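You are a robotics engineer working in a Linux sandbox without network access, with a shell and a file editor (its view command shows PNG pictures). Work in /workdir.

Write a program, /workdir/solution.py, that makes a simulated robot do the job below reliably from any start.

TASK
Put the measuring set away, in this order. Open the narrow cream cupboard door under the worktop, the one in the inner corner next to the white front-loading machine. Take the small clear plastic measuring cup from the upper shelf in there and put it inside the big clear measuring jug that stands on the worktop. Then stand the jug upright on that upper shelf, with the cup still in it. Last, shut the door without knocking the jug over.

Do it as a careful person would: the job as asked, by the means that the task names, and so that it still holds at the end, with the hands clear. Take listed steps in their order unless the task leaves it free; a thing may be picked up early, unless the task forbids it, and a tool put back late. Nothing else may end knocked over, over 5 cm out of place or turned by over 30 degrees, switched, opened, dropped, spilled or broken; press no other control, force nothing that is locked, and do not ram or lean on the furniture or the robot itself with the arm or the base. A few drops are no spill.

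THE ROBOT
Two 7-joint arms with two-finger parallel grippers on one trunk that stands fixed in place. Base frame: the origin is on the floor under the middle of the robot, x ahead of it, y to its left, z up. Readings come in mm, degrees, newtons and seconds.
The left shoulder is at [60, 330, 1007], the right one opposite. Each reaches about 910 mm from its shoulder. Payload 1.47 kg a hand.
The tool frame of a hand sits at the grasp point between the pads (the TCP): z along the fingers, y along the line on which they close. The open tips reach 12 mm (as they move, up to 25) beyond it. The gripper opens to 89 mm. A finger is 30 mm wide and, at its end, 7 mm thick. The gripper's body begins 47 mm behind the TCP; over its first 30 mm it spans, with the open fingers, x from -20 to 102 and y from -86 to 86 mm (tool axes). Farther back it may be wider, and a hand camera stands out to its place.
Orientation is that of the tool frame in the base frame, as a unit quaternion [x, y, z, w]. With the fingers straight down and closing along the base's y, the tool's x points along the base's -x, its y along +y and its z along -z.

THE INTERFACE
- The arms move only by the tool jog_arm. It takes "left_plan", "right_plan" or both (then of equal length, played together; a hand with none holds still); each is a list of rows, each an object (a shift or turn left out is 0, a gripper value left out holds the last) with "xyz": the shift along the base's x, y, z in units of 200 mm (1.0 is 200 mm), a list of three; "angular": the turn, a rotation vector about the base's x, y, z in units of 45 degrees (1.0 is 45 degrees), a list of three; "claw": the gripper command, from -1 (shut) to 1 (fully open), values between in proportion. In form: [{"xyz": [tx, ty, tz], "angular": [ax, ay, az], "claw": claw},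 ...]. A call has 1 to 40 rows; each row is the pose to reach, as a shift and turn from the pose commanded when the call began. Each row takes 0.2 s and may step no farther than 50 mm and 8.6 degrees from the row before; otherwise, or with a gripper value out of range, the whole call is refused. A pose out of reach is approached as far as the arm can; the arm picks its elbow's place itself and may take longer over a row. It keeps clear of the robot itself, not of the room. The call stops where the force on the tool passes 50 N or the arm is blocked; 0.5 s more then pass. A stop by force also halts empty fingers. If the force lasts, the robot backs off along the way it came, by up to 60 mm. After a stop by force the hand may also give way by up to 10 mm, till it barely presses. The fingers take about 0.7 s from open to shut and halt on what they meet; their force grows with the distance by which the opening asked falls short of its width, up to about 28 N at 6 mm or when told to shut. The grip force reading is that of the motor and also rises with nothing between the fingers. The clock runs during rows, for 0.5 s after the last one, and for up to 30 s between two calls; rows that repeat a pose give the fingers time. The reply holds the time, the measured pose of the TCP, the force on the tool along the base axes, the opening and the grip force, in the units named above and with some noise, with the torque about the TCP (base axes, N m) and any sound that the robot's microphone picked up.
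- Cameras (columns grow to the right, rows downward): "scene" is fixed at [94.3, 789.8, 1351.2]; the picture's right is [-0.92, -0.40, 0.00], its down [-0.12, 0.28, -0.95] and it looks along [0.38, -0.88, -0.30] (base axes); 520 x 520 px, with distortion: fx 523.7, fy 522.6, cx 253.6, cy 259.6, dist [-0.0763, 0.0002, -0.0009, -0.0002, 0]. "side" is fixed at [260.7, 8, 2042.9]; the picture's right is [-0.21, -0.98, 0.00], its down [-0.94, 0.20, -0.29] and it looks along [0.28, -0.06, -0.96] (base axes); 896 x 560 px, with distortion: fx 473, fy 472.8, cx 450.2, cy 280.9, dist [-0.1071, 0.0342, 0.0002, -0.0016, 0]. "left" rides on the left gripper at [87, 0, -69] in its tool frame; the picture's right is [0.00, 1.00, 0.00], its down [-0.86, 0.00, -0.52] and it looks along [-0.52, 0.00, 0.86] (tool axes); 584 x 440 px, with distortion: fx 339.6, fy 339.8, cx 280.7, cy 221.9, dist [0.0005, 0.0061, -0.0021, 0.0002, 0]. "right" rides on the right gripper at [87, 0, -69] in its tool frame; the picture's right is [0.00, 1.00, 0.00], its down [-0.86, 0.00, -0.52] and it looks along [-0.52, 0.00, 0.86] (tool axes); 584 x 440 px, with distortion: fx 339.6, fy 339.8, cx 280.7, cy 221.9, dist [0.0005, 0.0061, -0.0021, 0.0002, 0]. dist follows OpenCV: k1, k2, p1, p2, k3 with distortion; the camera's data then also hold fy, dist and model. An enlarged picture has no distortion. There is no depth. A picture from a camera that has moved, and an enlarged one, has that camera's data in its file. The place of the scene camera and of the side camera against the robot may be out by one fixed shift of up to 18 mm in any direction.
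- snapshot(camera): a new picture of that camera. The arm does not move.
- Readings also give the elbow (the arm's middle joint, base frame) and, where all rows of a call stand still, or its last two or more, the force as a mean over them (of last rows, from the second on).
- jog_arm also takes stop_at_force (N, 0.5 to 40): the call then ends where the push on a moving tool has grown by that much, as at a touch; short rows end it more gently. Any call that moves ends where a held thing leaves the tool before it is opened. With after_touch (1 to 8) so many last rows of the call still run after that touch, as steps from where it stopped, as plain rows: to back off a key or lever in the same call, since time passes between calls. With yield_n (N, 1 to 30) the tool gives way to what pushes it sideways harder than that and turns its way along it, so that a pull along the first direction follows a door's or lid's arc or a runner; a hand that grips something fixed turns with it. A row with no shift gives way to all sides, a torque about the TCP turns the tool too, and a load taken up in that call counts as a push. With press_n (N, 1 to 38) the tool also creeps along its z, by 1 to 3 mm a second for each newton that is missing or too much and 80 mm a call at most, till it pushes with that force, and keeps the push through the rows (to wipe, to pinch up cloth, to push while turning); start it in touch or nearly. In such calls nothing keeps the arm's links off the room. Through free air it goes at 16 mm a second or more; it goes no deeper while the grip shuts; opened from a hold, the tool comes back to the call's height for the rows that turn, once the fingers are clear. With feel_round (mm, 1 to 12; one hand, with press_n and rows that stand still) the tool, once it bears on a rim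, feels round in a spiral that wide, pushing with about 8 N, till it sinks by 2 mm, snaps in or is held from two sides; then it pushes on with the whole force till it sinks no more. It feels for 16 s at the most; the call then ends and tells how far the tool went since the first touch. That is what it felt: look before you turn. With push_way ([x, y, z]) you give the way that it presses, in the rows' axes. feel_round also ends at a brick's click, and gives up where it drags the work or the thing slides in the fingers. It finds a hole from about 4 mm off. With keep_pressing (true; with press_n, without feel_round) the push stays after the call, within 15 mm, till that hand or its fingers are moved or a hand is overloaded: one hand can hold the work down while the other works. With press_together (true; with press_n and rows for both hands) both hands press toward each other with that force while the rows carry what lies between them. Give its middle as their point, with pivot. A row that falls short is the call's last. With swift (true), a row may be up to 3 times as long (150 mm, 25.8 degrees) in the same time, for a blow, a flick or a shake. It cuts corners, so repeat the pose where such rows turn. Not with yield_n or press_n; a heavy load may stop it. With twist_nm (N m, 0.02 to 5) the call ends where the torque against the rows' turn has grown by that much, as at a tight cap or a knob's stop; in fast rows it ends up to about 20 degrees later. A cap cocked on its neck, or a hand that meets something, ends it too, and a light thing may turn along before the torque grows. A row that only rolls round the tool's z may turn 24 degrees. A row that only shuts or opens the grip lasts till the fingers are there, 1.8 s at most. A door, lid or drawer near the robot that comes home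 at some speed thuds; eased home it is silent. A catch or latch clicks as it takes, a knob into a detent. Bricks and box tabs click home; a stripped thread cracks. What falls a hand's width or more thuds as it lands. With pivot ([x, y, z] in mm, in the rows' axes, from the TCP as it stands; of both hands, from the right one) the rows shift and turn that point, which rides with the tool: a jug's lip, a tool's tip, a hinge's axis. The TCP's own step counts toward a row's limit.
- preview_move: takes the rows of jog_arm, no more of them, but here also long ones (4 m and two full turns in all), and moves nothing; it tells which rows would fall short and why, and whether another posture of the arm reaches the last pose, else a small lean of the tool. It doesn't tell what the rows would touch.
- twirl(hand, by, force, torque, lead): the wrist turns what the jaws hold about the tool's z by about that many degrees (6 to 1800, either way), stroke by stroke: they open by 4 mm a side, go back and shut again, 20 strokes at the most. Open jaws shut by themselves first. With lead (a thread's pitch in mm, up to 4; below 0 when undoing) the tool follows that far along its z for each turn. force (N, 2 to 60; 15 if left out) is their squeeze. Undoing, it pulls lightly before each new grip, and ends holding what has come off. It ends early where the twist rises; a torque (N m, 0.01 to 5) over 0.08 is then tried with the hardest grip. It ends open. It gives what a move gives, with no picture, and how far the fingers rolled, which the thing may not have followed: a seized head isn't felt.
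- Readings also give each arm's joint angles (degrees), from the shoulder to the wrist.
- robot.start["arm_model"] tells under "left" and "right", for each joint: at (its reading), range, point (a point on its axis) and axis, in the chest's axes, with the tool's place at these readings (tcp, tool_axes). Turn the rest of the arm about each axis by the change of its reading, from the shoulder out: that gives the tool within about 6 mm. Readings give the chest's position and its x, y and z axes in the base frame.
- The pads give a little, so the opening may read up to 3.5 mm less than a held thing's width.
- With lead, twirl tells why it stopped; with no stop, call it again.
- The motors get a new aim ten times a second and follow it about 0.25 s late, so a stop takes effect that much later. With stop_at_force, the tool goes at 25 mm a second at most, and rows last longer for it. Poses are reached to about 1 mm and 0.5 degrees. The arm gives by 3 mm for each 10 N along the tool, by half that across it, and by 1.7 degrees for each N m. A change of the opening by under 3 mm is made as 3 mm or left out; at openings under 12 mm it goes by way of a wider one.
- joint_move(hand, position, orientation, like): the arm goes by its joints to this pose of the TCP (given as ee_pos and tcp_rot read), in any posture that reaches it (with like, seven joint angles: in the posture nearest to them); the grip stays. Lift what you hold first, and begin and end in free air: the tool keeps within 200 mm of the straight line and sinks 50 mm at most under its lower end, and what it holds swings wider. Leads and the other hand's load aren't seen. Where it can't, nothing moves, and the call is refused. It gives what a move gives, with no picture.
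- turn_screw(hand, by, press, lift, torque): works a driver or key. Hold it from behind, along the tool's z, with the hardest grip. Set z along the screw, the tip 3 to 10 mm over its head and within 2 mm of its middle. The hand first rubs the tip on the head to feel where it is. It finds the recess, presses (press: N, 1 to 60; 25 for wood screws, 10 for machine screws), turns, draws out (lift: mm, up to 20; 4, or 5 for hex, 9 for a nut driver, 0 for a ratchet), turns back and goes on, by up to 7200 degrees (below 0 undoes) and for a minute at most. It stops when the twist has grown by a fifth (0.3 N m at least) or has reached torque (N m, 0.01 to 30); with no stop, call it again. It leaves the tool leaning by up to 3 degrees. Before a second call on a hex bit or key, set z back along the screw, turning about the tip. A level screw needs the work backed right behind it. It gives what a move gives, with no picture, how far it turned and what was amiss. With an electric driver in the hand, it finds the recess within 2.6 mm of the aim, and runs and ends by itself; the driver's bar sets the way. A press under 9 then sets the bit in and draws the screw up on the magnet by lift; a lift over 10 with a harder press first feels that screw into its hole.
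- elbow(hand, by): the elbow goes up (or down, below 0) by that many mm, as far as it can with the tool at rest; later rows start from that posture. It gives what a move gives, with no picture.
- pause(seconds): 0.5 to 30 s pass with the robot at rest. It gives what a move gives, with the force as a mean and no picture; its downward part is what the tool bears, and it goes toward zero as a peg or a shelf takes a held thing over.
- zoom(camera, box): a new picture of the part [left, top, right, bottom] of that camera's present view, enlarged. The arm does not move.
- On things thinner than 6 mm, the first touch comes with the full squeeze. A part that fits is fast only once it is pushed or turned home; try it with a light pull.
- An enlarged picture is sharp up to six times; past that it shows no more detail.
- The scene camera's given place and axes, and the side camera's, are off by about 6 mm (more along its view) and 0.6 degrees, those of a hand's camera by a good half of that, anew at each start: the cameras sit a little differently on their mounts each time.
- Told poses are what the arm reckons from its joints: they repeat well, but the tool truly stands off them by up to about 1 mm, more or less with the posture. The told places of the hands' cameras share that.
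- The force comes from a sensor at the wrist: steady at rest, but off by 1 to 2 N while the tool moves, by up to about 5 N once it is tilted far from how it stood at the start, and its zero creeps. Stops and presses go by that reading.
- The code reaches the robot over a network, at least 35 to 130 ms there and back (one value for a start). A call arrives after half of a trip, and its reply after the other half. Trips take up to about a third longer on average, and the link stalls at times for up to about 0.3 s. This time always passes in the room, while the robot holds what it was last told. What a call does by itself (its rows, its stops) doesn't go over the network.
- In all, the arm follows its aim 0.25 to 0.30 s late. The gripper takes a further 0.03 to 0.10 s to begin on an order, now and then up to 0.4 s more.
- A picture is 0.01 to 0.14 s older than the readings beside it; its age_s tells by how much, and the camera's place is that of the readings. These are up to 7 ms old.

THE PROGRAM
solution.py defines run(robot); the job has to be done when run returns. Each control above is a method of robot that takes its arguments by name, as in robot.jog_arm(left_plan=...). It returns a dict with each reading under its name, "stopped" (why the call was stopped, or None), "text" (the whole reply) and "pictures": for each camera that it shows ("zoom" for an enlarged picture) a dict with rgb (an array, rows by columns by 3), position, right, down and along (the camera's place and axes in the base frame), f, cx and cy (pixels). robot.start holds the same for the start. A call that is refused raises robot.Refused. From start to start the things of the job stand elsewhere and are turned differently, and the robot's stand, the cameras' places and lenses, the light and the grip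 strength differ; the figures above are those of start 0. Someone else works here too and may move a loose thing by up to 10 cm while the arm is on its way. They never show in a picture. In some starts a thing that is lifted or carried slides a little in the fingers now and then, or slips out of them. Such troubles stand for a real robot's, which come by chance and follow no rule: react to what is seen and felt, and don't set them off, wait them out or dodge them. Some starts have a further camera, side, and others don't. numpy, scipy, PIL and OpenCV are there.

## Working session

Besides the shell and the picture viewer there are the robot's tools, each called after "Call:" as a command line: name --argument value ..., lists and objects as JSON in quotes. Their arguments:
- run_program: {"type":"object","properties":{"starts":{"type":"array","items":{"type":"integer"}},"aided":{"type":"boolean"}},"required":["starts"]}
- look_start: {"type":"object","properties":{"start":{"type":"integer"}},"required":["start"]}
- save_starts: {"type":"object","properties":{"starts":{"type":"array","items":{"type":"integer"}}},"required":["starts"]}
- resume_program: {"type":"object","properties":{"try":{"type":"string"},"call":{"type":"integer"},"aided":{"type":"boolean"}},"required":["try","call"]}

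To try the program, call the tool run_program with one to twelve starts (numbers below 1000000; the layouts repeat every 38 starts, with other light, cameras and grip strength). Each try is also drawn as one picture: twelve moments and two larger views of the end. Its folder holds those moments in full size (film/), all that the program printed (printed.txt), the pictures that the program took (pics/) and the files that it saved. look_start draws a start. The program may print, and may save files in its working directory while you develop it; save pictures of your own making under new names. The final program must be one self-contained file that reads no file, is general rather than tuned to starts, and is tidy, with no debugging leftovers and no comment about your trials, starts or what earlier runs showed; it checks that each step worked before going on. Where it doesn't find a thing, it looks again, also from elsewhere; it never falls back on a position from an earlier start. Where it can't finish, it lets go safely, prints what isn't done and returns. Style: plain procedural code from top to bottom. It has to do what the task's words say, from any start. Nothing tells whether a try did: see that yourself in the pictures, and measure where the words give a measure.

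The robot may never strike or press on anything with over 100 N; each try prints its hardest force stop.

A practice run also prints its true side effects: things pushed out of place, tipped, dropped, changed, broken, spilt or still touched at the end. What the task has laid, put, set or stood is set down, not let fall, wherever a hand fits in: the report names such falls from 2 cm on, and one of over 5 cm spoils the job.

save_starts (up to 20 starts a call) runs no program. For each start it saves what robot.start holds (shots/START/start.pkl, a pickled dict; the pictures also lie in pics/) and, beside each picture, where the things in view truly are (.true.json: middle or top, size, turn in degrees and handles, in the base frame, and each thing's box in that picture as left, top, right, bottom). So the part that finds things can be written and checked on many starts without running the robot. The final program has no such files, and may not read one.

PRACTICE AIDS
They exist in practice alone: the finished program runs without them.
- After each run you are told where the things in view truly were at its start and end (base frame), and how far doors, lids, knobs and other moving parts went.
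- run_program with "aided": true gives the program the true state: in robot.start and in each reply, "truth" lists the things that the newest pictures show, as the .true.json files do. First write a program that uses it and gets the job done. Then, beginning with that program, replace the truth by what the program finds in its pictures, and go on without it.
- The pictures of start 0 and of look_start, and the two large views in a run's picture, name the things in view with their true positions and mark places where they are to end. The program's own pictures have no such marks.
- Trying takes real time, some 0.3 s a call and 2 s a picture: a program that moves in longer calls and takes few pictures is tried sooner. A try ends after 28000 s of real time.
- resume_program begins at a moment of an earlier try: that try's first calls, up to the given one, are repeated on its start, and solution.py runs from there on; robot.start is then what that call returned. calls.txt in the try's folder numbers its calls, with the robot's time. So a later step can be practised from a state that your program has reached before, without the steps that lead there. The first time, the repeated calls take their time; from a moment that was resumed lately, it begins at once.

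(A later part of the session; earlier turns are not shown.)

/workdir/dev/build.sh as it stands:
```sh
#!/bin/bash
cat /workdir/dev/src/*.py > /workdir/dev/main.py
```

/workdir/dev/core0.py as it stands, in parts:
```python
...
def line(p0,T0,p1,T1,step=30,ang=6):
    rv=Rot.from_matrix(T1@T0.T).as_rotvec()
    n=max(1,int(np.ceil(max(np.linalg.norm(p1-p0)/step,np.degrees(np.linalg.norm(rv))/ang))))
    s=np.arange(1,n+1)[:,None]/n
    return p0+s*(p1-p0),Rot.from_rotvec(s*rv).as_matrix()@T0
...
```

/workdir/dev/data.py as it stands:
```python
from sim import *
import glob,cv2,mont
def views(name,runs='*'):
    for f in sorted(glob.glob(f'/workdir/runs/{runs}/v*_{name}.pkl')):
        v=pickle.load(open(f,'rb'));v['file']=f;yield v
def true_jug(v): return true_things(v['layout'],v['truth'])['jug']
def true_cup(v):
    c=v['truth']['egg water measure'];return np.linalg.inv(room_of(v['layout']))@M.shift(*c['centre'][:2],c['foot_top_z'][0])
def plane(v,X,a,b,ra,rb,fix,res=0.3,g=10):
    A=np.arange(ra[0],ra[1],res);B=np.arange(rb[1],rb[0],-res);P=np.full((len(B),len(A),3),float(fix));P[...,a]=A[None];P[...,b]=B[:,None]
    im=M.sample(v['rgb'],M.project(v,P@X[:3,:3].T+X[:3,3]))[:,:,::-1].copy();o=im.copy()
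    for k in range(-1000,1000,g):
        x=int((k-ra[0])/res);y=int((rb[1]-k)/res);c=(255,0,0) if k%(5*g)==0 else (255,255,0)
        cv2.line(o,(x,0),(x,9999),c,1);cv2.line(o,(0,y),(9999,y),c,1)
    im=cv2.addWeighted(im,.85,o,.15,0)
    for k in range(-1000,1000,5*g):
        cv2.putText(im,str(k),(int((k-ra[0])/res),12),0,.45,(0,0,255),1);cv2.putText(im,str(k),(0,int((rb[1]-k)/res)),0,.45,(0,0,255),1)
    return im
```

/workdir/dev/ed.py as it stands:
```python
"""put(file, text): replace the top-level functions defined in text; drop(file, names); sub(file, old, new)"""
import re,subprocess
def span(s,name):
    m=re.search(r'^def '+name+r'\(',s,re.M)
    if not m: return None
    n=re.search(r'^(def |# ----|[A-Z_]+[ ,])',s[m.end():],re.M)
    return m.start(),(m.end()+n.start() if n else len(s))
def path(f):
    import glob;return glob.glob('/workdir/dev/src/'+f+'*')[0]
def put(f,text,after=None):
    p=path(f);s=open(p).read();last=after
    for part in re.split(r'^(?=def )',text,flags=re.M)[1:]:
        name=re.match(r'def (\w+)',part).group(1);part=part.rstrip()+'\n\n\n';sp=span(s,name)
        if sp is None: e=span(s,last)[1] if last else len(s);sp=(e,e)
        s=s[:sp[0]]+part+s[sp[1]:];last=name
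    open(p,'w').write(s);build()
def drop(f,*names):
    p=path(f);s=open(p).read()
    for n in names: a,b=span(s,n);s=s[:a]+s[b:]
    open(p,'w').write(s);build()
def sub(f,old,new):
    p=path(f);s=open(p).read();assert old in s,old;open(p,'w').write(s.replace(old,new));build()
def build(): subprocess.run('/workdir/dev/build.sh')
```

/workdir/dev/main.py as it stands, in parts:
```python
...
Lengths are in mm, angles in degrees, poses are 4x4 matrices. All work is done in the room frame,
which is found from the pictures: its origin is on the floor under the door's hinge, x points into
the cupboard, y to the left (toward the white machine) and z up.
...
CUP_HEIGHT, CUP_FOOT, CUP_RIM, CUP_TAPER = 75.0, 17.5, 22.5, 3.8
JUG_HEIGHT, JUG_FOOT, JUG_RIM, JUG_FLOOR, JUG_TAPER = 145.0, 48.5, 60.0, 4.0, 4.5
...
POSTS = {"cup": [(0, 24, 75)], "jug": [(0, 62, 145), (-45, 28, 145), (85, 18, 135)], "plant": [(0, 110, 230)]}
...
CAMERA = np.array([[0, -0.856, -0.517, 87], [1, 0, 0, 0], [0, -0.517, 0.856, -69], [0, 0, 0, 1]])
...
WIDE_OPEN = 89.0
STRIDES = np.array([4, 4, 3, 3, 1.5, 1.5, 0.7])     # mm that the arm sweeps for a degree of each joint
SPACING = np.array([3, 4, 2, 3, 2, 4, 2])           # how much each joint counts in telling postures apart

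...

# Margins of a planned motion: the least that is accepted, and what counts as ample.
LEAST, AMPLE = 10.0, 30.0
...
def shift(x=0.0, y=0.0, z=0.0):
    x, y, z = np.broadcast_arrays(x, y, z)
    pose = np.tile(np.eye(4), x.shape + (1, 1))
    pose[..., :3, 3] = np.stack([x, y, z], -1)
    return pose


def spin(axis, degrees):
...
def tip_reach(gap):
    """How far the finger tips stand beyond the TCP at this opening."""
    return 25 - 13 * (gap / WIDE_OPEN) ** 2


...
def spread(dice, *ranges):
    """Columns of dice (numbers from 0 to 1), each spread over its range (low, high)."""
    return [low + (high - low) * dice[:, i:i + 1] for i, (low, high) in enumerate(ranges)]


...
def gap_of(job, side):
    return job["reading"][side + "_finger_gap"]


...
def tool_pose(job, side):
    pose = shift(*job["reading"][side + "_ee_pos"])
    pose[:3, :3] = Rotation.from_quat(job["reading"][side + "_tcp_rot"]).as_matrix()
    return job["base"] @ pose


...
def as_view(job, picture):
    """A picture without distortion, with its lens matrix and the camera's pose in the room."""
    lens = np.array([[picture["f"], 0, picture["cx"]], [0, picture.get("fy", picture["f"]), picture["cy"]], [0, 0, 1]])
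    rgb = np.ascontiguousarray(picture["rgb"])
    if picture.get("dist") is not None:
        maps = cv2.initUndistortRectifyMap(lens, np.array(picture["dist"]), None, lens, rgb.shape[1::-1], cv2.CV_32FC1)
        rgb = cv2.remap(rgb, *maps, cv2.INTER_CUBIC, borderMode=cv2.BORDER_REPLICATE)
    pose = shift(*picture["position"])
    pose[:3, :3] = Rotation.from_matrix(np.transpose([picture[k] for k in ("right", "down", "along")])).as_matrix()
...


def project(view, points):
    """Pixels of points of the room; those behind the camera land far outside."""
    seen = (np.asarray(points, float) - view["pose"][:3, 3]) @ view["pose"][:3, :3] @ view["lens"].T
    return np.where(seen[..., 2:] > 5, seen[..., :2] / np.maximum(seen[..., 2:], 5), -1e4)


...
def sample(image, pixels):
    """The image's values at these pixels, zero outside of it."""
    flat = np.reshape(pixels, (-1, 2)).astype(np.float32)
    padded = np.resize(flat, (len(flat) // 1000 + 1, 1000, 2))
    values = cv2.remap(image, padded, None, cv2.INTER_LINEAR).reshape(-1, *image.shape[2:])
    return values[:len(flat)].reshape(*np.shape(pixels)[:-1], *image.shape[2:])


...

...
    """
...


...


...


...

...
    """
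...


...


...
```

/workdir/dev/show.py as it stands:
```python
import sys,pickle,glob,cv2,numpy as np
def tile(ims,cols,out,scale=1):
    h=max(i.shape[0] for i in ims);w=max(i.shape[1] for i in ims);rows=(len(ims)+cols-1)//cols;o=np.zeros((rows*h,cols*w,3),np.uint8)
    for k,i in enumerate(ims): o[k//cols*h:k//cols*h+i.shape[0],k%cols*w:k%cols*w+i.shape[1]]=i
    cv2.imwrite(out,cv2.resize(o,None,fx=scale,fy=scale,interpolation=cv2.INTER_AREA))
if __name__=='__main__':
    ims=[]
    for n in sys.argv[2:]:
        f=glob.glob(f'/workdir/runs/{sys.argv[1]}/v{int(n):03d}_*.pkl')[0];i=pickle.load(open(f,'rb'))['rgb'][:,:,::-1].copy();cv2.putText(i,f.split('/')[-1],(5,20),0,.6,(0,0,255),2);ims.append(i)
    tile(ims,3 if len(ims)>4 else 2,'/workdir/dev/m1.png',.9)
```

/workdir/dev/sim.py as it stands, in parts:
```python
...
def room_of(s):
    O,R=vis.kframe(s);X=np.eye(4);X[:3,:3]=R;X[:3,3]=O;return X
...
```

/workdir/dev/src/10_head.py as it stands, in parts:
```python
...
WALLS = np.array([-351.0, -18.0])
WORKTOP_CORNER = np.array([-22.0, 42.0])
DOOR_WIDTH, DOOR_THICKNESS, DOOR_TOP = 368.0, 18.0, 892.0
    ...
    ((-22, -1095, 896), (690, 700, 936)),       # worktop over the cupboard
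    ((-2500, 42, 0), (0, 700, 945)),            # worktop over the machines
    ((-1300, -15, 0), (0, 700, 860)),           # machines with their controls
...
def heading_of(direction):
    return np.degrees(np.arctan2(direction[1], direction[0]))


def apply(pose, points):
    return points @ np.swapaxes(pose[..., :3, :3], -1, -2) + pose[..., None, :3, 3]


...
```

View /workdir/dev/m1.png

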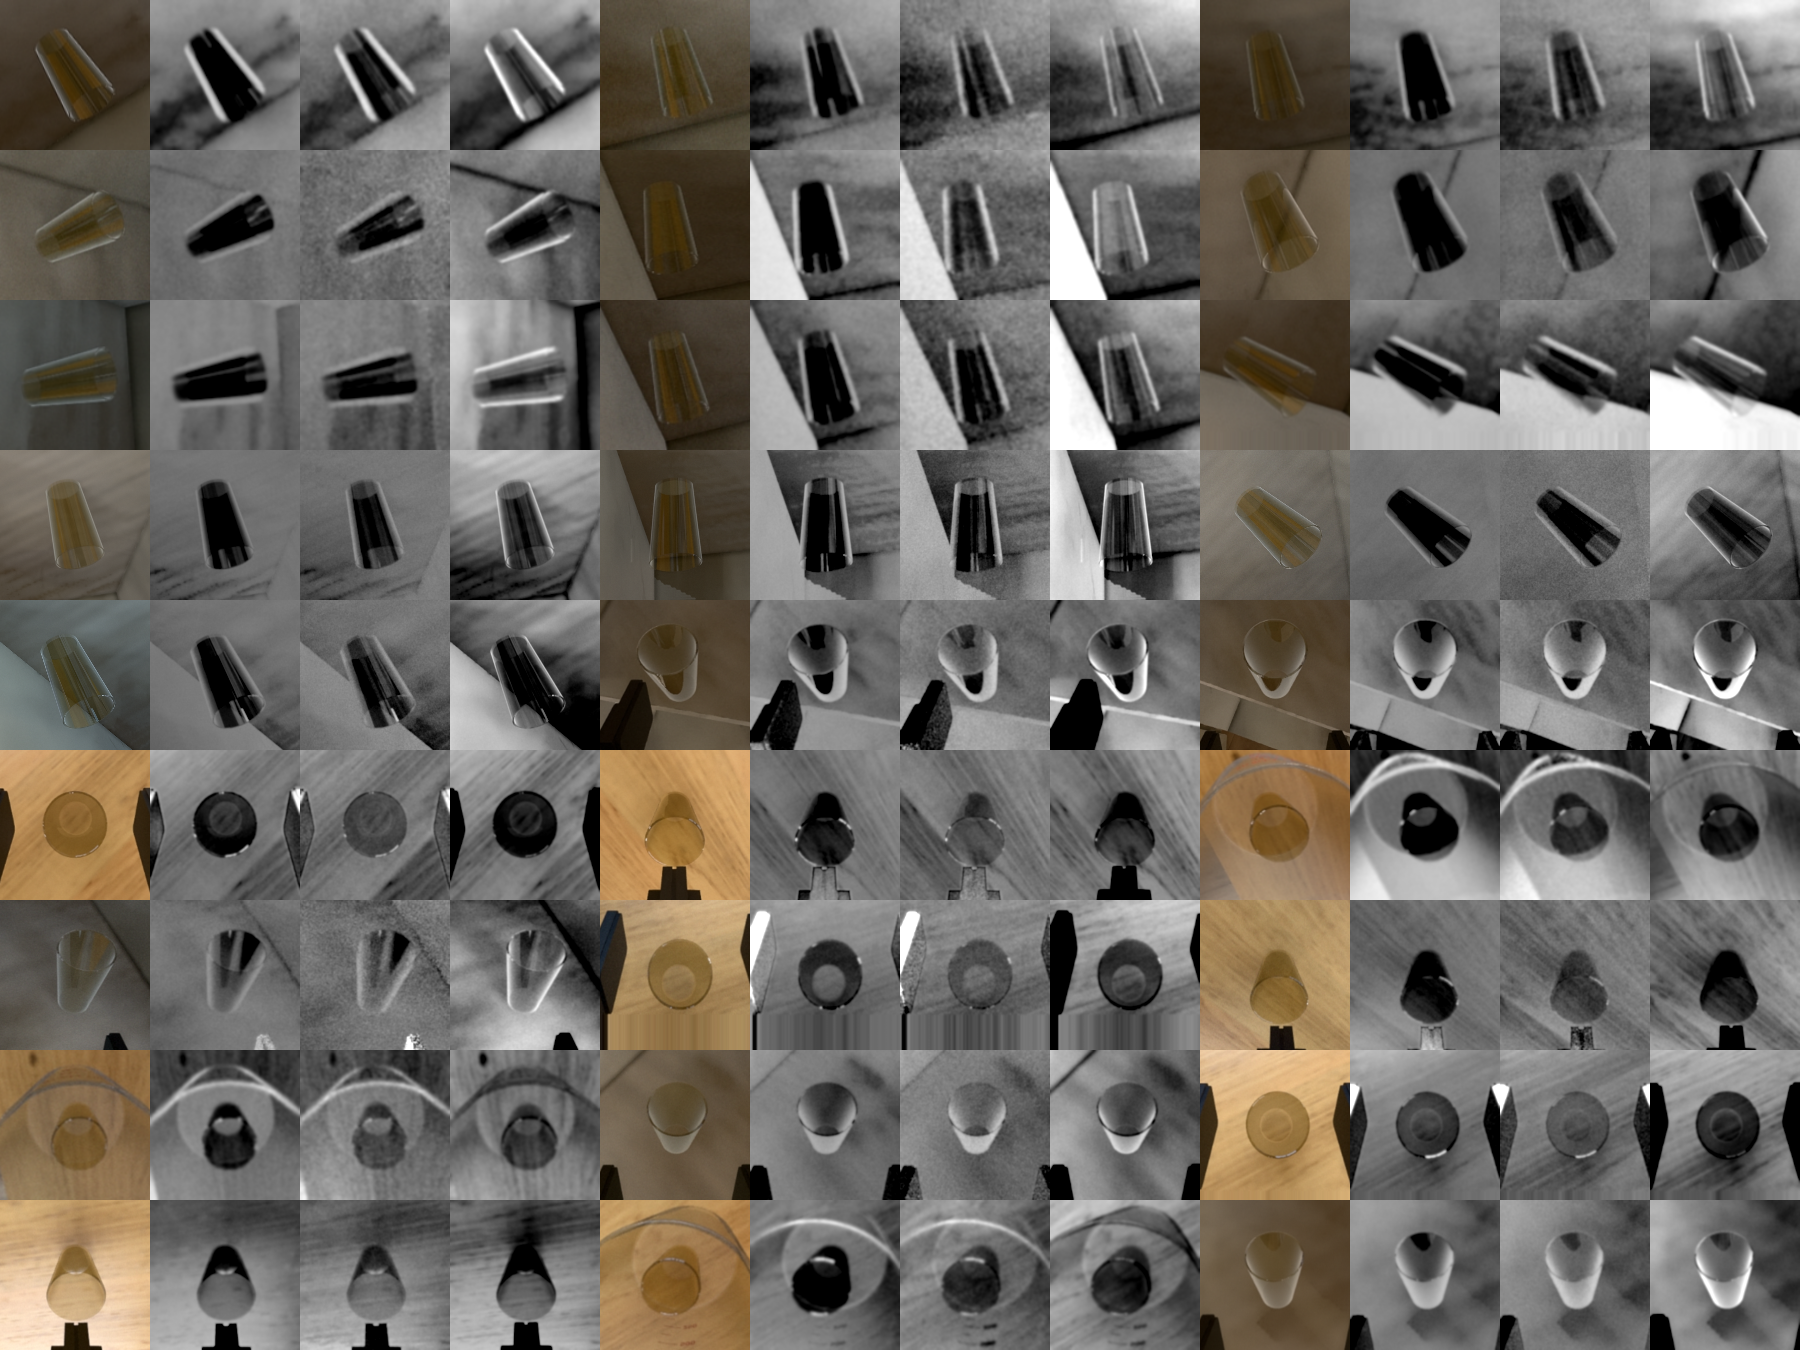

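```bash
cd /workdir/dev; cat > src/45_find.py <<'E'
# ---------------------------------------------------------------- fitting shapes to pictures

def edges_of(lines):
    """Short edges along the inner ones of lines that lie side by side on a surface.

    Each has its two ends and the normals of the two faces that meet in it; a repeated line is a border.
    """
    lines = np.array(np.broadcast_arrays(*lines), float)
    a, b = lines[1:-1, :-1], lines[1:-1, 1:]
    faces = [np.cross(b - a, beside[:, :-1] - a) for beside in (lines[:-2], lines[2:])]
    return np.stack([a, b, *faces], 2).reshape(-1, 4, 3)


def dotted(corners, step):
    corners = np.array(corners, float)
    return np.vstack([np.linspace(a, b, 1 + int(np.linalg.norm(b - a) / step), endpoint=False)
                      for a, b in zip(corners, corners[1:])] + [corners[-1]])


def beaker_edges(foot, rim, height, spout=0.0):
    around = np.linspace(0, 360, 37)
    part = np.linspace(0, 1, 7)[:, None]
    radii = foot + (rim - foot) * part + spout * part ** 4 * np.exp(-((around - 180) / 17) ** 2)
    wall = (spin("z", around) @ shift(radii, 0, height * part))[..., :3, 3]
    return np.vstack([edges_of([np.zeros(3), wall[0], wall[-1], wall[-1]]),
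                      edges_of(wall.swapaxes(0, 1)[np.arange(-2, 38, 2) % 36])])


def shape_of(name):
    if name == "cup":
        return beaker_edges(CUP_FOOT, CUP_RIM, CUP_HEIGHT)
    x, z, half = dotted(HANDLE, 14).T
    along = np.array([np.gradient(x), np.gradient(z)]) / np.hypot(np.gradient(x), np.gradient(z))
    corners = [np.transpose([x + out * along[1], aside * half, z - out * along[0]])
               for out, aside in ((4, 1), (-4, 1), (-4, -1), (4, -1), (4, 1), (-4, 1))]
    return np.vstack([beaker_edges(JUG_FOOT, JUG_RIM, JUG_HEIGHT, JUG_SPOUT), edges_of(corners)])


def edge_maps(view, tint):
    """At several blurs, for each pixel: the slope of the tint, the lie of any edge, and whether it is unhidden."""
    logs = np.log(cv2.GaussianBlur(view["rgb"].astype(np.float32), (0, 0), 1.1) + 10)
    channels = logs @ np.array([tint, GREYER, (0.2, 0.3, 0.2)], np.float32).T
    slopes = cv2.Sobel(channels, -1, 1, 0) + 1j * cv2.Sobel(channels, -1, 0, 1)
    slopes /= 2.5 * np.median(np.abs(slopes), (0, 1)) + 1e-3
    rising, lie = slopes[..., 0], (slopes[..., 1:] ** 2).sum(-1)
    rising, lie = (part / (1 + cv2.dilate(np.abs(part), np.ones((5, 5)))) for part in (rising, lie))
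    maps = np.dstack([rising.real, rising.imag, lie.real, lie.imag, view["unhidden"]]) * view["unhidden"][..., None]
    return [cv2.GaussianBlur(maps.astype(np.float32), (0, 0), blur) for blur in BLURS]


def agreement(view, maps, edges, poses):
    """For each pose of a shape, the length (pixels) of its outline that agrees with the picture, and that is in sight."""
    in_camera = np.linalg.inv(view["pose"]) @ poses
    eyes = np.linalg.inv(in_camera)[:, :3, 3]
    solid = sum(np.sign(eyes @ edges[:, face].T - (edges[:, 0] * edges[:, face]).sum(1)) for face in (2, 3))
    which, edge = np.nonzero(solid)
    to_pixels = (view["lens"] @ in_camera[:, :3]).astype(np.float32)
    ends = [(to_pixels[:, :, :3] @ edges[:, end].T.astype(np.float32) + to_pixels[:, :, 3:])[which, :, edge].T for end in (0, 1)]
    a, b = ((x + 1j * y) / np.maximum(depth, 1e-3) for x, y, depth in ends)
    length, middle = np.abs(b - a) + 1e-6, (a + b) / 2
    inward = -1j * (b - a) / length * np.sign(solid[which, edge])
    seen = sample(maps, np.transpose([middle.real, middle.imag]).clip(-9, 9999)).T * length
    agreed = ((seen[0] - 1j * seen[1]) * inward + (seen[2] - 1j * seen[3]) * inward ** 2).real
    return np.array([np.bincount(which, part, len(poses)) for part in (agreed, seen[4])])


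def best_fit(job, views, tint, edges, poses_of, ranges):
    """Search the ranges for the numbers whose pose lays a shape best on the pictures, from blurred to sharp.

    Gives that pose, how well its outline agrees with the pictures, and how many pixels of it are in sight.
    """
    random, maps = job["random"], [edge_maps(view, tint) for view in views]
    dice = random.random((5000, 1, len(ranges)))
    for level, blur in enumerate(BLURS):
        for _ in range(6):
            poses = poses_of(*spread(dice.reshape(-1, len(ranges)), *ranges))[:, 0]
            agreed, in_sight = sum(agreement(view, its[level], edges, poses) for view, its in zip(views, maps))
            merit = (agreed / np.sqrt(in_sight + 30)).reshape(dice.shape[:2])
            families = np.argsort(-merit.max(1))[:48 >> level]
            best = dice[families, merit[families].argmax(1)][:, None]
            steps = random.normal(size=(len(best), 10 << level, len(ranges)))
            steps *= blur * 10 ** random.uniform(-3.2, -1.2, steps.shape[:2] + (1,))
            steps += random.uniform(-0.6, 0.6, steps.shape) * (random.random(steps.shape) < 0.06)
            steps[:, 0] = 0
            dice = 1 - np.abs(1 - np.abs(best + steps))
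    best = np.argmax(merit)
    return poses[best], agreed[best] / (in_sight[best] + 30), in_sight[best]


def calibrate_camera(job, side):
    """Find how a hand's camera sits on its mount, by where it sees the open fingers."""
    outline = dotted(FINGER_OUTLINE, 2) + [0, gap_of(job, side) / 2, 0]
    edges = np.vstack([edges_of([line.mean(0), line, line]) for line in (outline, outline * [1, -1, 1])])
    view, tool = as_view(job, job["start"]["pictures"][side]), tool_pose(job, side)
    seen, quality, _ = best_fit(job, [view], DARKER, edges, lambda *off: tool @ shift(*off), [(-12, 12)] * 3)
    job["mounts"][side] = np.linalg.inv(seen) @ tool if quality > 0.5 else np.eye(4)
    return quality


E
python3 - <<'E'
from ed import *
sub('10','HANDLE = np.array([[59, 131], [80, 131], [91, 125], [96, 111], [93, 24]], float)      # its middle line (x, z)','JUG_SPOUT = 12.0\nHANDLE = np.array([[59, 131, 12], [80, 131, 13], [91, 125, 13], [96, 111, 12], [93, 24, 9.5]])      # x, z, half its width')
sub('10','WIDE_OPEN = 89.0\n','FINGER_OUTLINE = [(15, 7.5, -2), (15, 7.5, 11.5), (15, 2, 11.5), (13, 0, 11.5), (-13, 0, 11.5), (-14.5, 0, 9), (-14.5, 0, -26)]\nWIDE_OPEN = 89.0\n')
sub('10','# Margins of a planned','# Pictures: weights of the logarithms of red, green and blue by which things stand out, and the blurs of a search.\nGREYER, YELLOWER, DARKER, UNTINTED = (-1, 0, 1), (0.5, 0.5, -1), (-1, -1, -1), (0, 0, 0)\nBLURS = (6.0, 3.0, 1.5, 0.6)\n\n# Margins of a planned')
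sub('40','return {"rgb": rgb, "lens": lens, "pose": job["base"] @ pose}','return {"rgb": rgb, "lens": lens, "pose": job["base"] @ pose, "unhidden": np.ones(rgb.shape[:2], np.uint8)}')
E
grep -n "HANDLE" main.py
cat > c6.py <<'E'
from data import *
import show
np.set_printoptions(precision=2,suppress=True,linewidth=200)
K=np.array([[1020,0,700],[0,1020,-100],[0,0,1.]]);ims=[];R=[]
for s in range(40):
    st=pickle.load(open(f'/workdir/shots/{s}/start.pkl','rb'));job={'base':np.eye(4),'reading':st,'start':st,'random':np.random.default_rng(0),'mounts':{}}
    for h in M.SIDES:
        t=time.time();q=M.calibrate_camera(job,h);R.append([*job['mounts'][h][:3,3],q,time.time()-t])
        v=M.as_view(job,st['pictures'][h]);C=job['mounts'][h]@np.linalg.inv(M.tool_pose(job,h))@v['pose']
        im=cv2.warpPerspective(v['rgb'],K@np.linalg.inv(v['lens']),(1400,540))[:,:,::-1].copy();im=(255*(im/255.)**.5).astype(np.uint8)
        w={'lens':K,'pose':C}
        for sg in (1,-1):
            P=M.project(w,(np.array(M.FINGER_OUTLINE)+[0,44.4,0])*[1,sg,1])
            cv2.polylines(im,[P.round().astype(np.int32)],False,(0,0,255),1)
        if s in (0,2,9): ims.append(im)
R=np.array(R);print(R.mean(0),R.std(0),R.min(0),R.max(0),sep='\n')
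show.tile(ims,2,'m1.png',.65)
E
OMP_NUM_THREADS=1 python3 c6.py
```

```text
43:HANDLE = np.array([[59, 131, 12], [80, 131, 13], [91, 125, 13], [96, 111, 12], [93, 24, 9.5]])      # x, z, half its width
814:    x, z, half = dotted(HANDLE, 14).T
990:    return shift(HANDLE[-1, 0] + 1, 0, height) @ aim(180, pitch) @ shift(z=-10)
[-0.27  0.05  0.88  1.28  0.32]
[2.52 2.23 3.87 0.07 0.05]
[-7.4  -4.89 -8.93  1.    0.26]
[ 6.21  5.32 10.49  1.38  0.55]
```

View /workdir/dev/m1.png

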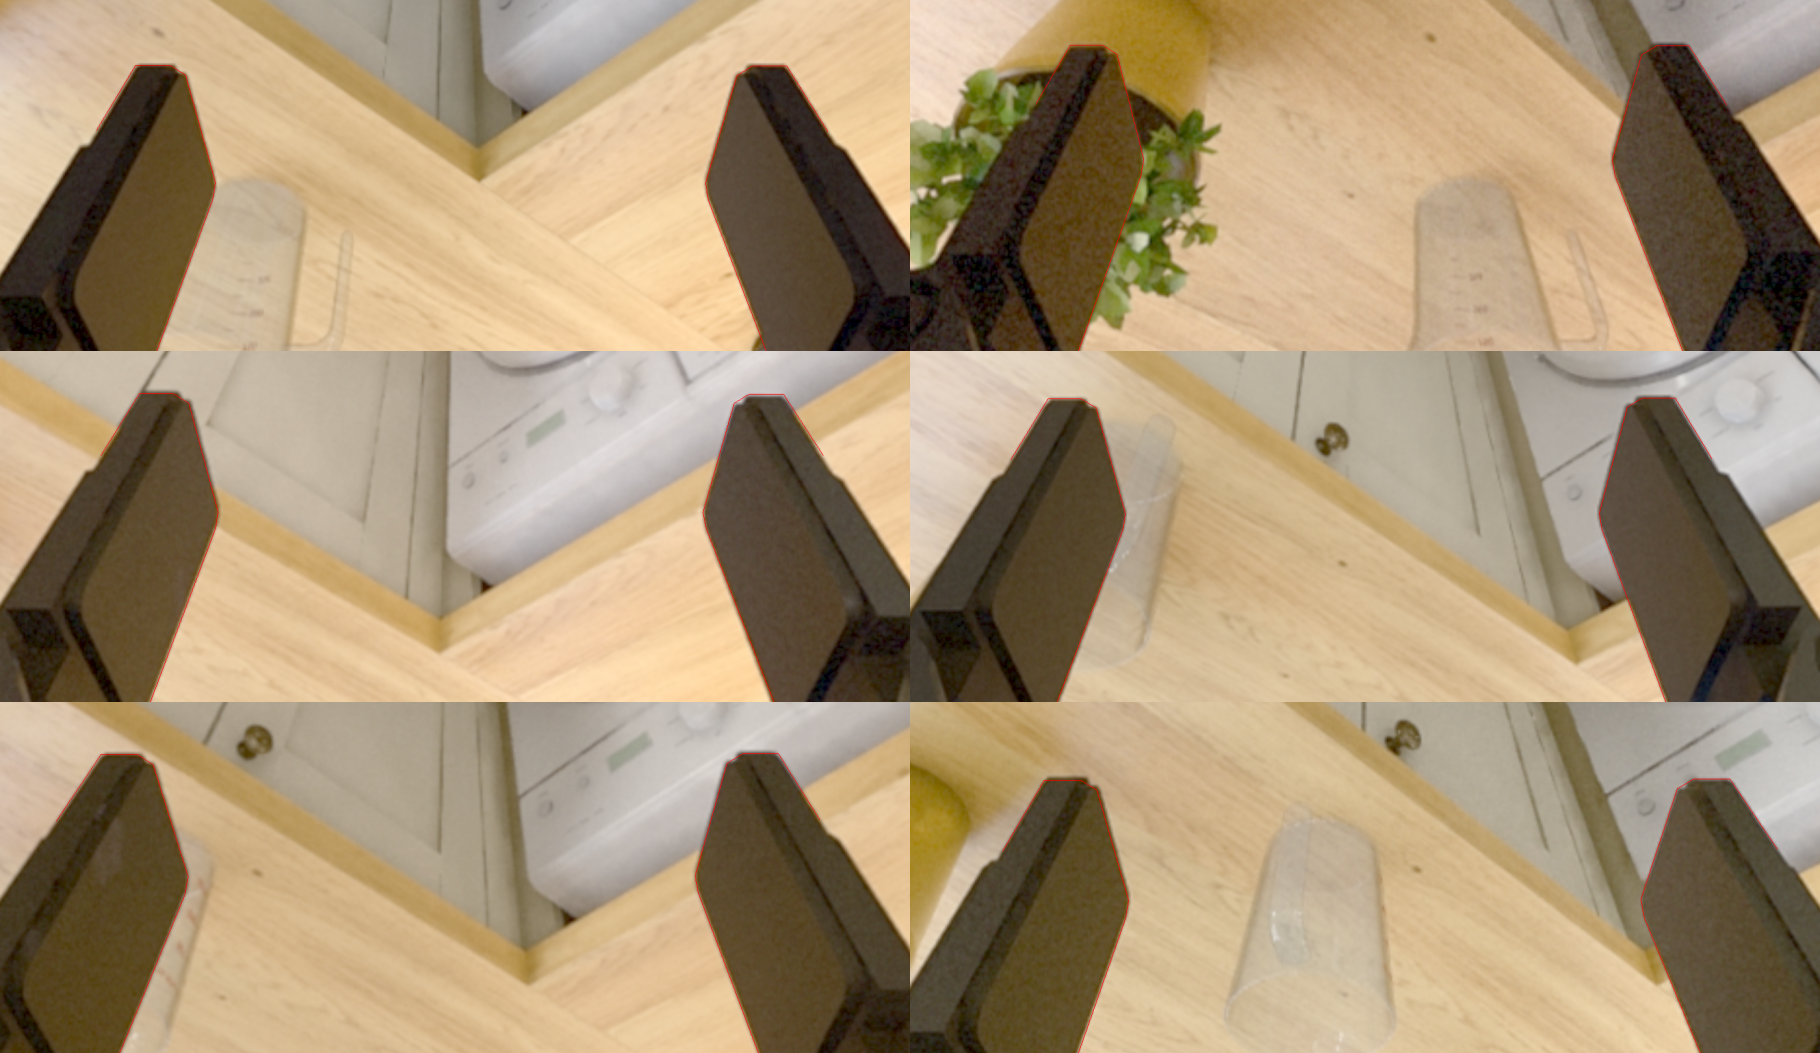

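```bash
cd /workdir/dev; python3 - <<'E'
from ed import *
sub('45','[(-12, 12)] * 3','[(-16, 16)] * 3')
put('40','''def hand_view(job, side, picture):
    """The view of a hand's camera, corrected for its mount, in which the fingers are marked as hiding things."""
    view, tool, gap = as_view(job, picture), tool_pose(job, side), gap_of(job, side)
    view["pose"] = tool @ job["mounts"][side] @ np.linalg.inv(tool) @ view["pose"]
    for sign in (1, -1):
        for sections in zip(FINGER_SECTIONS, FINGER_SECTIONS[1:]):
            corners = [(x, sign * (gap / 2 + y), tip_reach(gap) - back)
                       for back, *ys in sections for y in ys for x in (-15, 15)]
            cv2.fillConvexPoly(view["unhidden"], cv2.convexHull(project(view, apply(tool, np.array(corners))).astype(int)), 0)
    view["unhidden"] = cv2.erode(view["unhidden"], np.ones((9, 9)))
    return view


def snapshot(job, side):
    return hand_view(job, side, job["robot"].snapshot(camera=side)["pictures"][side])
''',after='project')
sub('10','WIDE_OPEN = 89.0\n','FINGER_SECTIONS = [(0, 0, 8), (38, 0, 14), (48, 0, 32), (75, 10, 60)]      # behind the tip; from, to outside the pad\nWIDE_OPEN = 89.0\n')
put('45','''def fit_room(job, views):
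    """The room frame, by the two edges of the wooden worktop that meet in the inner corner; None if they don't show."""
    line = dotted([(0, -900, 0), (0, 0, 0), (-900, 0, 0)], 20) + [*WORKTOP_CORNER, 0]
    edges = edges_of([line + [inward, inward, z] for inward, z in
                      ((50, WORKTOP), (0, WORKTOP), (0, WORKTOP_UNDERSIDE), (50, WORKTOP_UNDERSIDE))])
    return best_fit(job, views, YELLOWER, edges, lambda x, y, turn: job["base"] @ shift(x, y) @ spin("z", turn),
                    [(400, 1200), (-500, 800), (-100, 30)])
''')
E
cat > c7.py <<'E'
from data import *
import show
np.set_printoptions(precision=2,suppress=True,linewidth=200)
ims=[];R=[];MO={}
for s in range(40):
    st=pickle.load(open(f'/workdir/shots/{s}/start.pkl','rb'));job={'base':np.eye(4),'reading':st,'start':st,'random':np.random.default_rng(0),'mounts':{}}
    for h in M.SIDES: M.calibrate_camera(job,h)
    MO[s]=job['mounts']
    V=[M.hand_view(job,h,st['pictures'][h]) for h in M.SIDES]
    t=time.time();X,q,n=M.fit_room(job,V);D=np.linalg.inv(room_of(s))@X
    R.append([*D[:2,3],M.heading_of(D[:,0]),*(M.apply(D,M.KNOB[None])[0]-M.KNOB)[:2],q,n,time.time()-t]);print(s,np.array(R[-1]))
pickle.dump(MO,open('mounts.pkl','wb'))
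R=np.array(R);print(np.median(R,0),R.std(0),R.min(0),R.max(0),sep='\n')
E
OMP_NUM_THREADS=1 python3 c7.py
```

```text
0 [   1.15   -4.21   -0.03    0.99   -4.2     1.36 1274.89    0.72]
1 [   2.96   -6.37    0.06    3.31   -6.39    1.43 1346.46    1.01]
2 [  -2.67   -7.07    0.49    0.14   -7.27    1.13 1122.89    0.72]
3 [   1.83   -2.01    0.09    2.37   -2.05    1.17 1392.69    0.7 ]
4 [   1.28   -7.34   -0.03    1.12   -7.33    1.36 1309.53    0.7 ]
5 [   0.2    -6.62    0.02    0.33   -6.63    1.52 1304.49    0.69]
6 [   4.38   -6.7    -0.23    3.07   -6.61    1.26 1311.35    0.68]
7 [   2.23   -3.38    0.02    2.36   -3.39    1.48 1370.03    0.7 ]
8 [   0.4    -2.66    0.09    0.92   -2.7     1.43 1287.9     0.63]
9 [   2.19   -4.59   -0.33    0.26   -4.44    1.44 1210.74    0.93]
10 [   3.13   -3.32   -0.35    1.13   -3.17    1.53 1294.71    0.72]
11 [  -1.09   -4.95    0.04   -0.88   -4.97    1.49 1373.19    0.62]
12 [  -0.92   -5.4    -0.08   -1.41   -5.36    1.52 1302.23    0.67]
13 [   1.37   -3.1    -0.06    1.     -3.07    1.63 1157.66    0.63]
14 [  -3.15   -4.48    0.15   -2.3    -4.54    1.53 1355.12    0.73]
15 [   4.05   -2.82   -0.19    2.95   -2.73    1.54 1289.5     0.66]
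16 [   0.45   -5.34   -0.21   -0.79   -5.25    1.47 1285.39    0.67]
17 [   4.13   -5.12   -0.41    1.77   -4.94    1.47 1290.31    0.71]
18 [  -0.79  -10.47    0.05   -0.52  -10.49    1.35 1276.68    0.71]
19 [   1.1    -8.39   -0.02    1.01   -8.39    1.52 1263.53    0.7 ]
20 [   0.01   -5.32   -0.02   -0.08   -5.31    1.54 1385.15    0.68]
21 [  -0.85   -5.43    0.07   -0.43   -5.46    1.5  1303.03    0.67]
22 [   0.54   -2.39   -0.07    0.16   -2.36    1.58 1330.96    0.71]
23 [   0.16   -4.19    0.12    0.84   -4.24    1.51 1314.47    0.67]
24 [   4.88   -4.52   -0.5     2.     -4.29    1.27 1316.78    0.7 ]
25 [  -1.81   -5.58   -0.09   -2.34   -5.55    1.54 1373.24    0.69]
26 [   2.34   -3.56   -0.47   -0.38   -3.36    1.27 1129.18    0.68]
27 [   0.25   -5.63   -0.1    -0.32   -5.59    1.55 1333.97    0.7 ]
28 [   1.81    4.48   -0.12    1.1     4.53    1.31 1282.86    0.65]
29 [   3.69   -7.41   -0.24    2.31   -7.31    1.48 1376.69    0.68]
30 [   1.82   -3.81   -0.1     1.27   -3.77    1.57 1326.86    0.65]
31 [   4.27   -6.19   -0.3     2.51   -6.06    1.47 1342.17    0.67]
32 [   2.69   -6.68    0.03    2.83   -6.7     1.37 1319.79    0.68]
33 [  -0.02   -5.78   -0.16   -0.92   -5.71    1.5  1281.52    0.65]
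34 [   1.31   -4.74    0.14    2.1    -4.79    1.4  1373.76    0.68]
35 [  -1.28   -6.03   -0.06   -1.61   -6.01    1.53 1411.09    0.64]
36 [   1.34   -6.54   -0.11    0.7    -6.5     1.44 1341.53    0.67]
37 [  -0.66    0.32    0.23    0.69    0.23    1.36 1288.95    0.69]
38 [  -0.13   -5.75    0.01   -0.06   -5.75    1.39 1288.6     0.69]
39 [  -1.25   -2.73    0.18   -0.23   -2.8     1.53 1212.51    0.77]
[   1.13   -5.22   -0.04    0.77   -5.11    1.48 1307.01    0.69]
[ 1.96  2.43  0.19  1.44  2.44  0.11 64.74  0.07]
[  -3.15  -10.47   -0.5    -2.34  -10.49    1.13 1122.89    0.62]
[   4.88    4.48    0.49    3.31    4.53    1.63 1411.09    1.01]
```

```bash
cd /workdir/dev; cat >> data.py <<'E'
def draw(v,edges,X,col=(0,0,255),im=None,k=1):
    if im is None:
        im=v['rgb'][:,:,::-1].copy()
        if 'unhidden' in v: im[cv2.morphologyEx(v['unhidden'],cv2.MORPH_GRADIENT,np.ones((2,2)))>0]=(255,0,0)
        im=cv2.resize(im,None,fx=k,fy=k,interpolation=cv2.INTER_CUBIC)
    eye=(np.linalg.inv(X)@v['pose'])[:3,3];s=sum(np.sign(((eye-edges[:,0])*edges[:,f]).sum(1)) for f in (2,3))
    for a,b in M.project(v,M.apply(X,edges[s!=0,:2])):
        if min(a.min(),b.min())>-5000: cv2.line(im,tuple((((a+.5)*k-.5)*16).astype(int)),tuple((((b+.5)*k-.5)*16).astype(int)),col,1,cv2.LINE_AA,4)
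    return im
E
cat > c8.py <<'E'
from data import *
import show
ims=[];MO=pickle.load(open('mounts.pkl','rb'))
line = M.dotted([(0, -900, 0), (0, 0, 0), (-900, 0, 0)], 20) + [-21,37, 0]
E=np.vstack([M.edges_of([line+[0,0,z+9],line+[0,0,z],line+[0,0,z]]) for z in (896,936)])
for s in (28,37,18):
    st=pickle.load(open(f'/workdir/shots/{s}/start.pkl','rb'));job={'base':np.eye(4),'reading':st,'start':st,'random':np.random.default_rng(0),'mounts':MO[s]}
    for h in M.SIDES:
        v=M.hand_view(job,h,st['pictures'][h]);im=draw(v,E,room_of(s),k=1.5);p=M.project(v,M.apply(room_of(s),M.KNOB[None])[0])*1.5
        cv2.circle(im,tuple(p.astype(int)),2,(0,255,0),-1);ims.append(im);print(s,h,MO[s][h][:3,3])
show.tile(ims,2,'m1.png',.9)
E
OMP_NUM_THREADS=1 python3 c8.py
```

```text
28 left [1.66866332 0.3818638  2.27938844]
28 right [ 0.00871004 -3.86390897  4.25854118]
37 left [ 0.06854396 -0.82683125  3.96569307]
37 right [-0.41675893  2.63631633  4.09775243]
18 left [ 1.20686913 -0.4820174  -8.92344833]
18 right [-1.8416855  -1.22860936  0.65365027]
```

View /workdir/dev/m1.png

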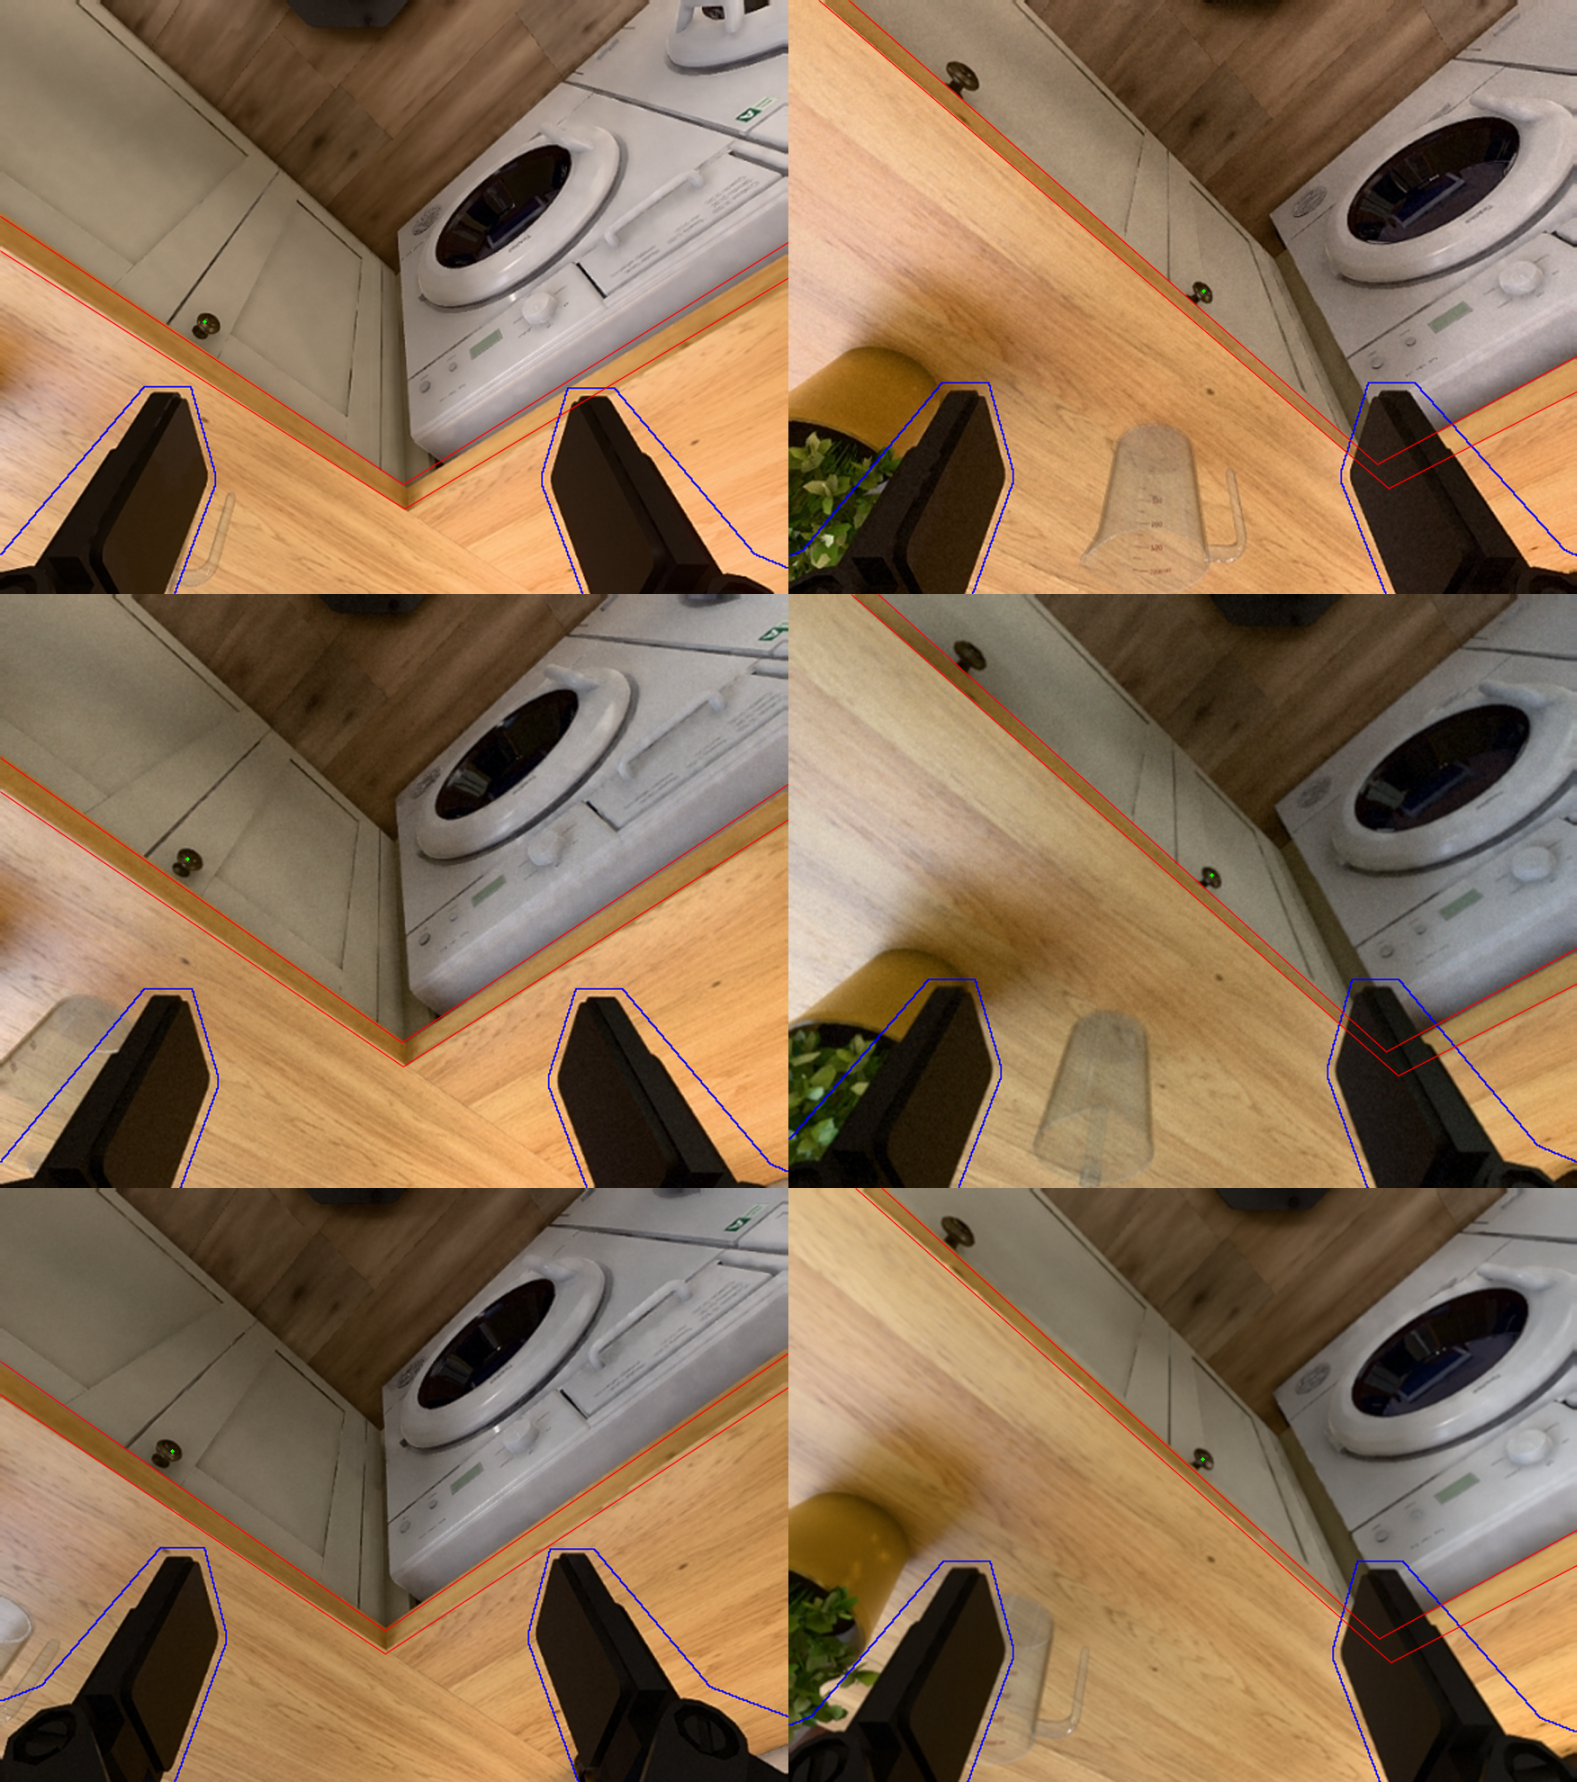

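```bash
cd /workdir/dev; python3 - <<'E'
from ed import *
sub('10','np.array([-22.0, 42.0])','np.array([-21.0, 37.0])')
sub('10','((-2500, 42, 0), (0, 700, 945))','((-2500, 37, 0), (0, 700, 945))')
drop('45','beaker_edges','shape_of')
put('45','''def turned_edges(radii, heights, spout=0.0):
    """The edges of a shape that is round about z and closed at its first end; a spout may stand out at the other."""
    around, heights = np.linspace(0, 360, 37), heights[:, None]
    radii = radii[:, None] + spout * (heights / heights[-1]) ** 4 * np.exp(-((around - 180) / 17) ** 2)
    wall = (spin("z", around) @ shift(radii, 0, heights))[..., :3, 3]
    bends = np.abs(np.diff(radii[:, 0], 2, prepend=0, append=0)) > 0.01
    return np.vstack([edges_of([wall[0].mean(0), *wall[bends], wall[-1]]),
                      edges_of(wall.swapaxes(0, 1)[np.arange(-2, 38, 2) % 36])])


def shape_of(name):
    if name == "knob":
        latitudes = np.radians(np.linspace(-66, 66, 7))
        return apply(spin("y", 90), turned_edges(KNOB_WIDTH / 2 * np.cos(latitudes), 8 * np.sin(latitudes)))
    if name == "cup":
        return turned_edges(*np.linspace((CUP_FOOT, 0), (CUP_RIM, CUP_HEIGHT), 7).T)
    x, z, half = dotted(HANDLE, 14).T
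    along = np.array([np.gradient(x), np.gradient(z)]) / np.hypot(np.gradient(x), np.gradient(z))
    handle = [np.transpose([x + out * along[1], aside * half, z - out * along[0]])
              for out, aside in ((4, 1), (-4, 1), (-4, -1), (4, -1), (4, 1), (-4, 1))]
    return np.vstack([turned_edges(*np.linspace((JUG_FOOT, 0), (JUG_RIM, JUG_HEIGHT), 8).T, JUG_SPOUT), edges_of(handle)])
''',after='dotted')
E
cat >> data.py <<'E'
import re,os
MO=pickle.load(open('/workdir/dev/mounts.pkl','rb'))
def cal(v):
    if 'unhidden' in v: return v
    s=int(re.search(r'start(\d+)',v['file']).group(1));job={'base':np.linalg.inv(v['room']),'reading':v['reading'],'mounts':MO[s]}
    h=min(M.SIDES,key=lambda h:np.linalg.norm((M.tool_pose(job,h)@M.CAMERA-v['pose'])[:3,3]));P=v['room']@v['pose'];K=v['lens']
    pic={'rgb':v['rgb'],'f':K[0,0],'fy':K[1,1],'cx':K[0,2],'cy':K[1,2],'position':P[:3,3],'right':P[:3,0],'down':P[:3,1],'along':P[:3,2]}
    return {**v,**M.hand_view(job,h,pic),'tool':M.tool_pose(job,h),'gap':M.gap_of(job,h),'tag':v['file'].split('runs/')[1].replace('_start','s').replace('.pkl','')}
J={'random':np.random.default_rng(0)}
np.set_printoptions(precision=2,suppress=True,linewidth=200)
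def stats(R):
    R=np.array(R);print('n',len(R));print('med',np.median(R,0));print('std',R.std(0));print('min',R.min(0));print('max',R.max(0))
def label(im,t):
    cv2.putText(im,t,(4,18),0,.6,(0,255,255),2);return im
E
cat > c9.py <<'E'
from data import *
import show
E=M.shape_of('knob');R=[];ims=[]
for v in map(cal,views('knob')):
    X,q,n=M.best_fit(J,[v],M.DARKER,E,lambda x,y:M.shift(x,y)@M.shift(*M.KNOB),[(-8,8),(-25,25)])
    R.append([*(X[:2,3]-M.KNOB[:2]),q,n,*(v['pose'][:3,3]-M.KNOB)]);ims.append(label(draw(v,E,X),v['tag']))
stats(R);show.tile(ims[:12],4,'m1.png',.6)
E
OMP_NUM_THREADS=1 python3 c9.py
```

```text
n 37
med [   2.12   -0.16    0.62  336.06 -105.73    2.07  -29.45]
std [ 5.16  2.47  0.18 28.91 27.63 39.52 63.42]
min [  -8.     -8.13    0.31  283.17 -144.71  -56.5  -103.49]
max [  8.     4.58   1.16 409.29 -42.79  96.29 111.18]
```

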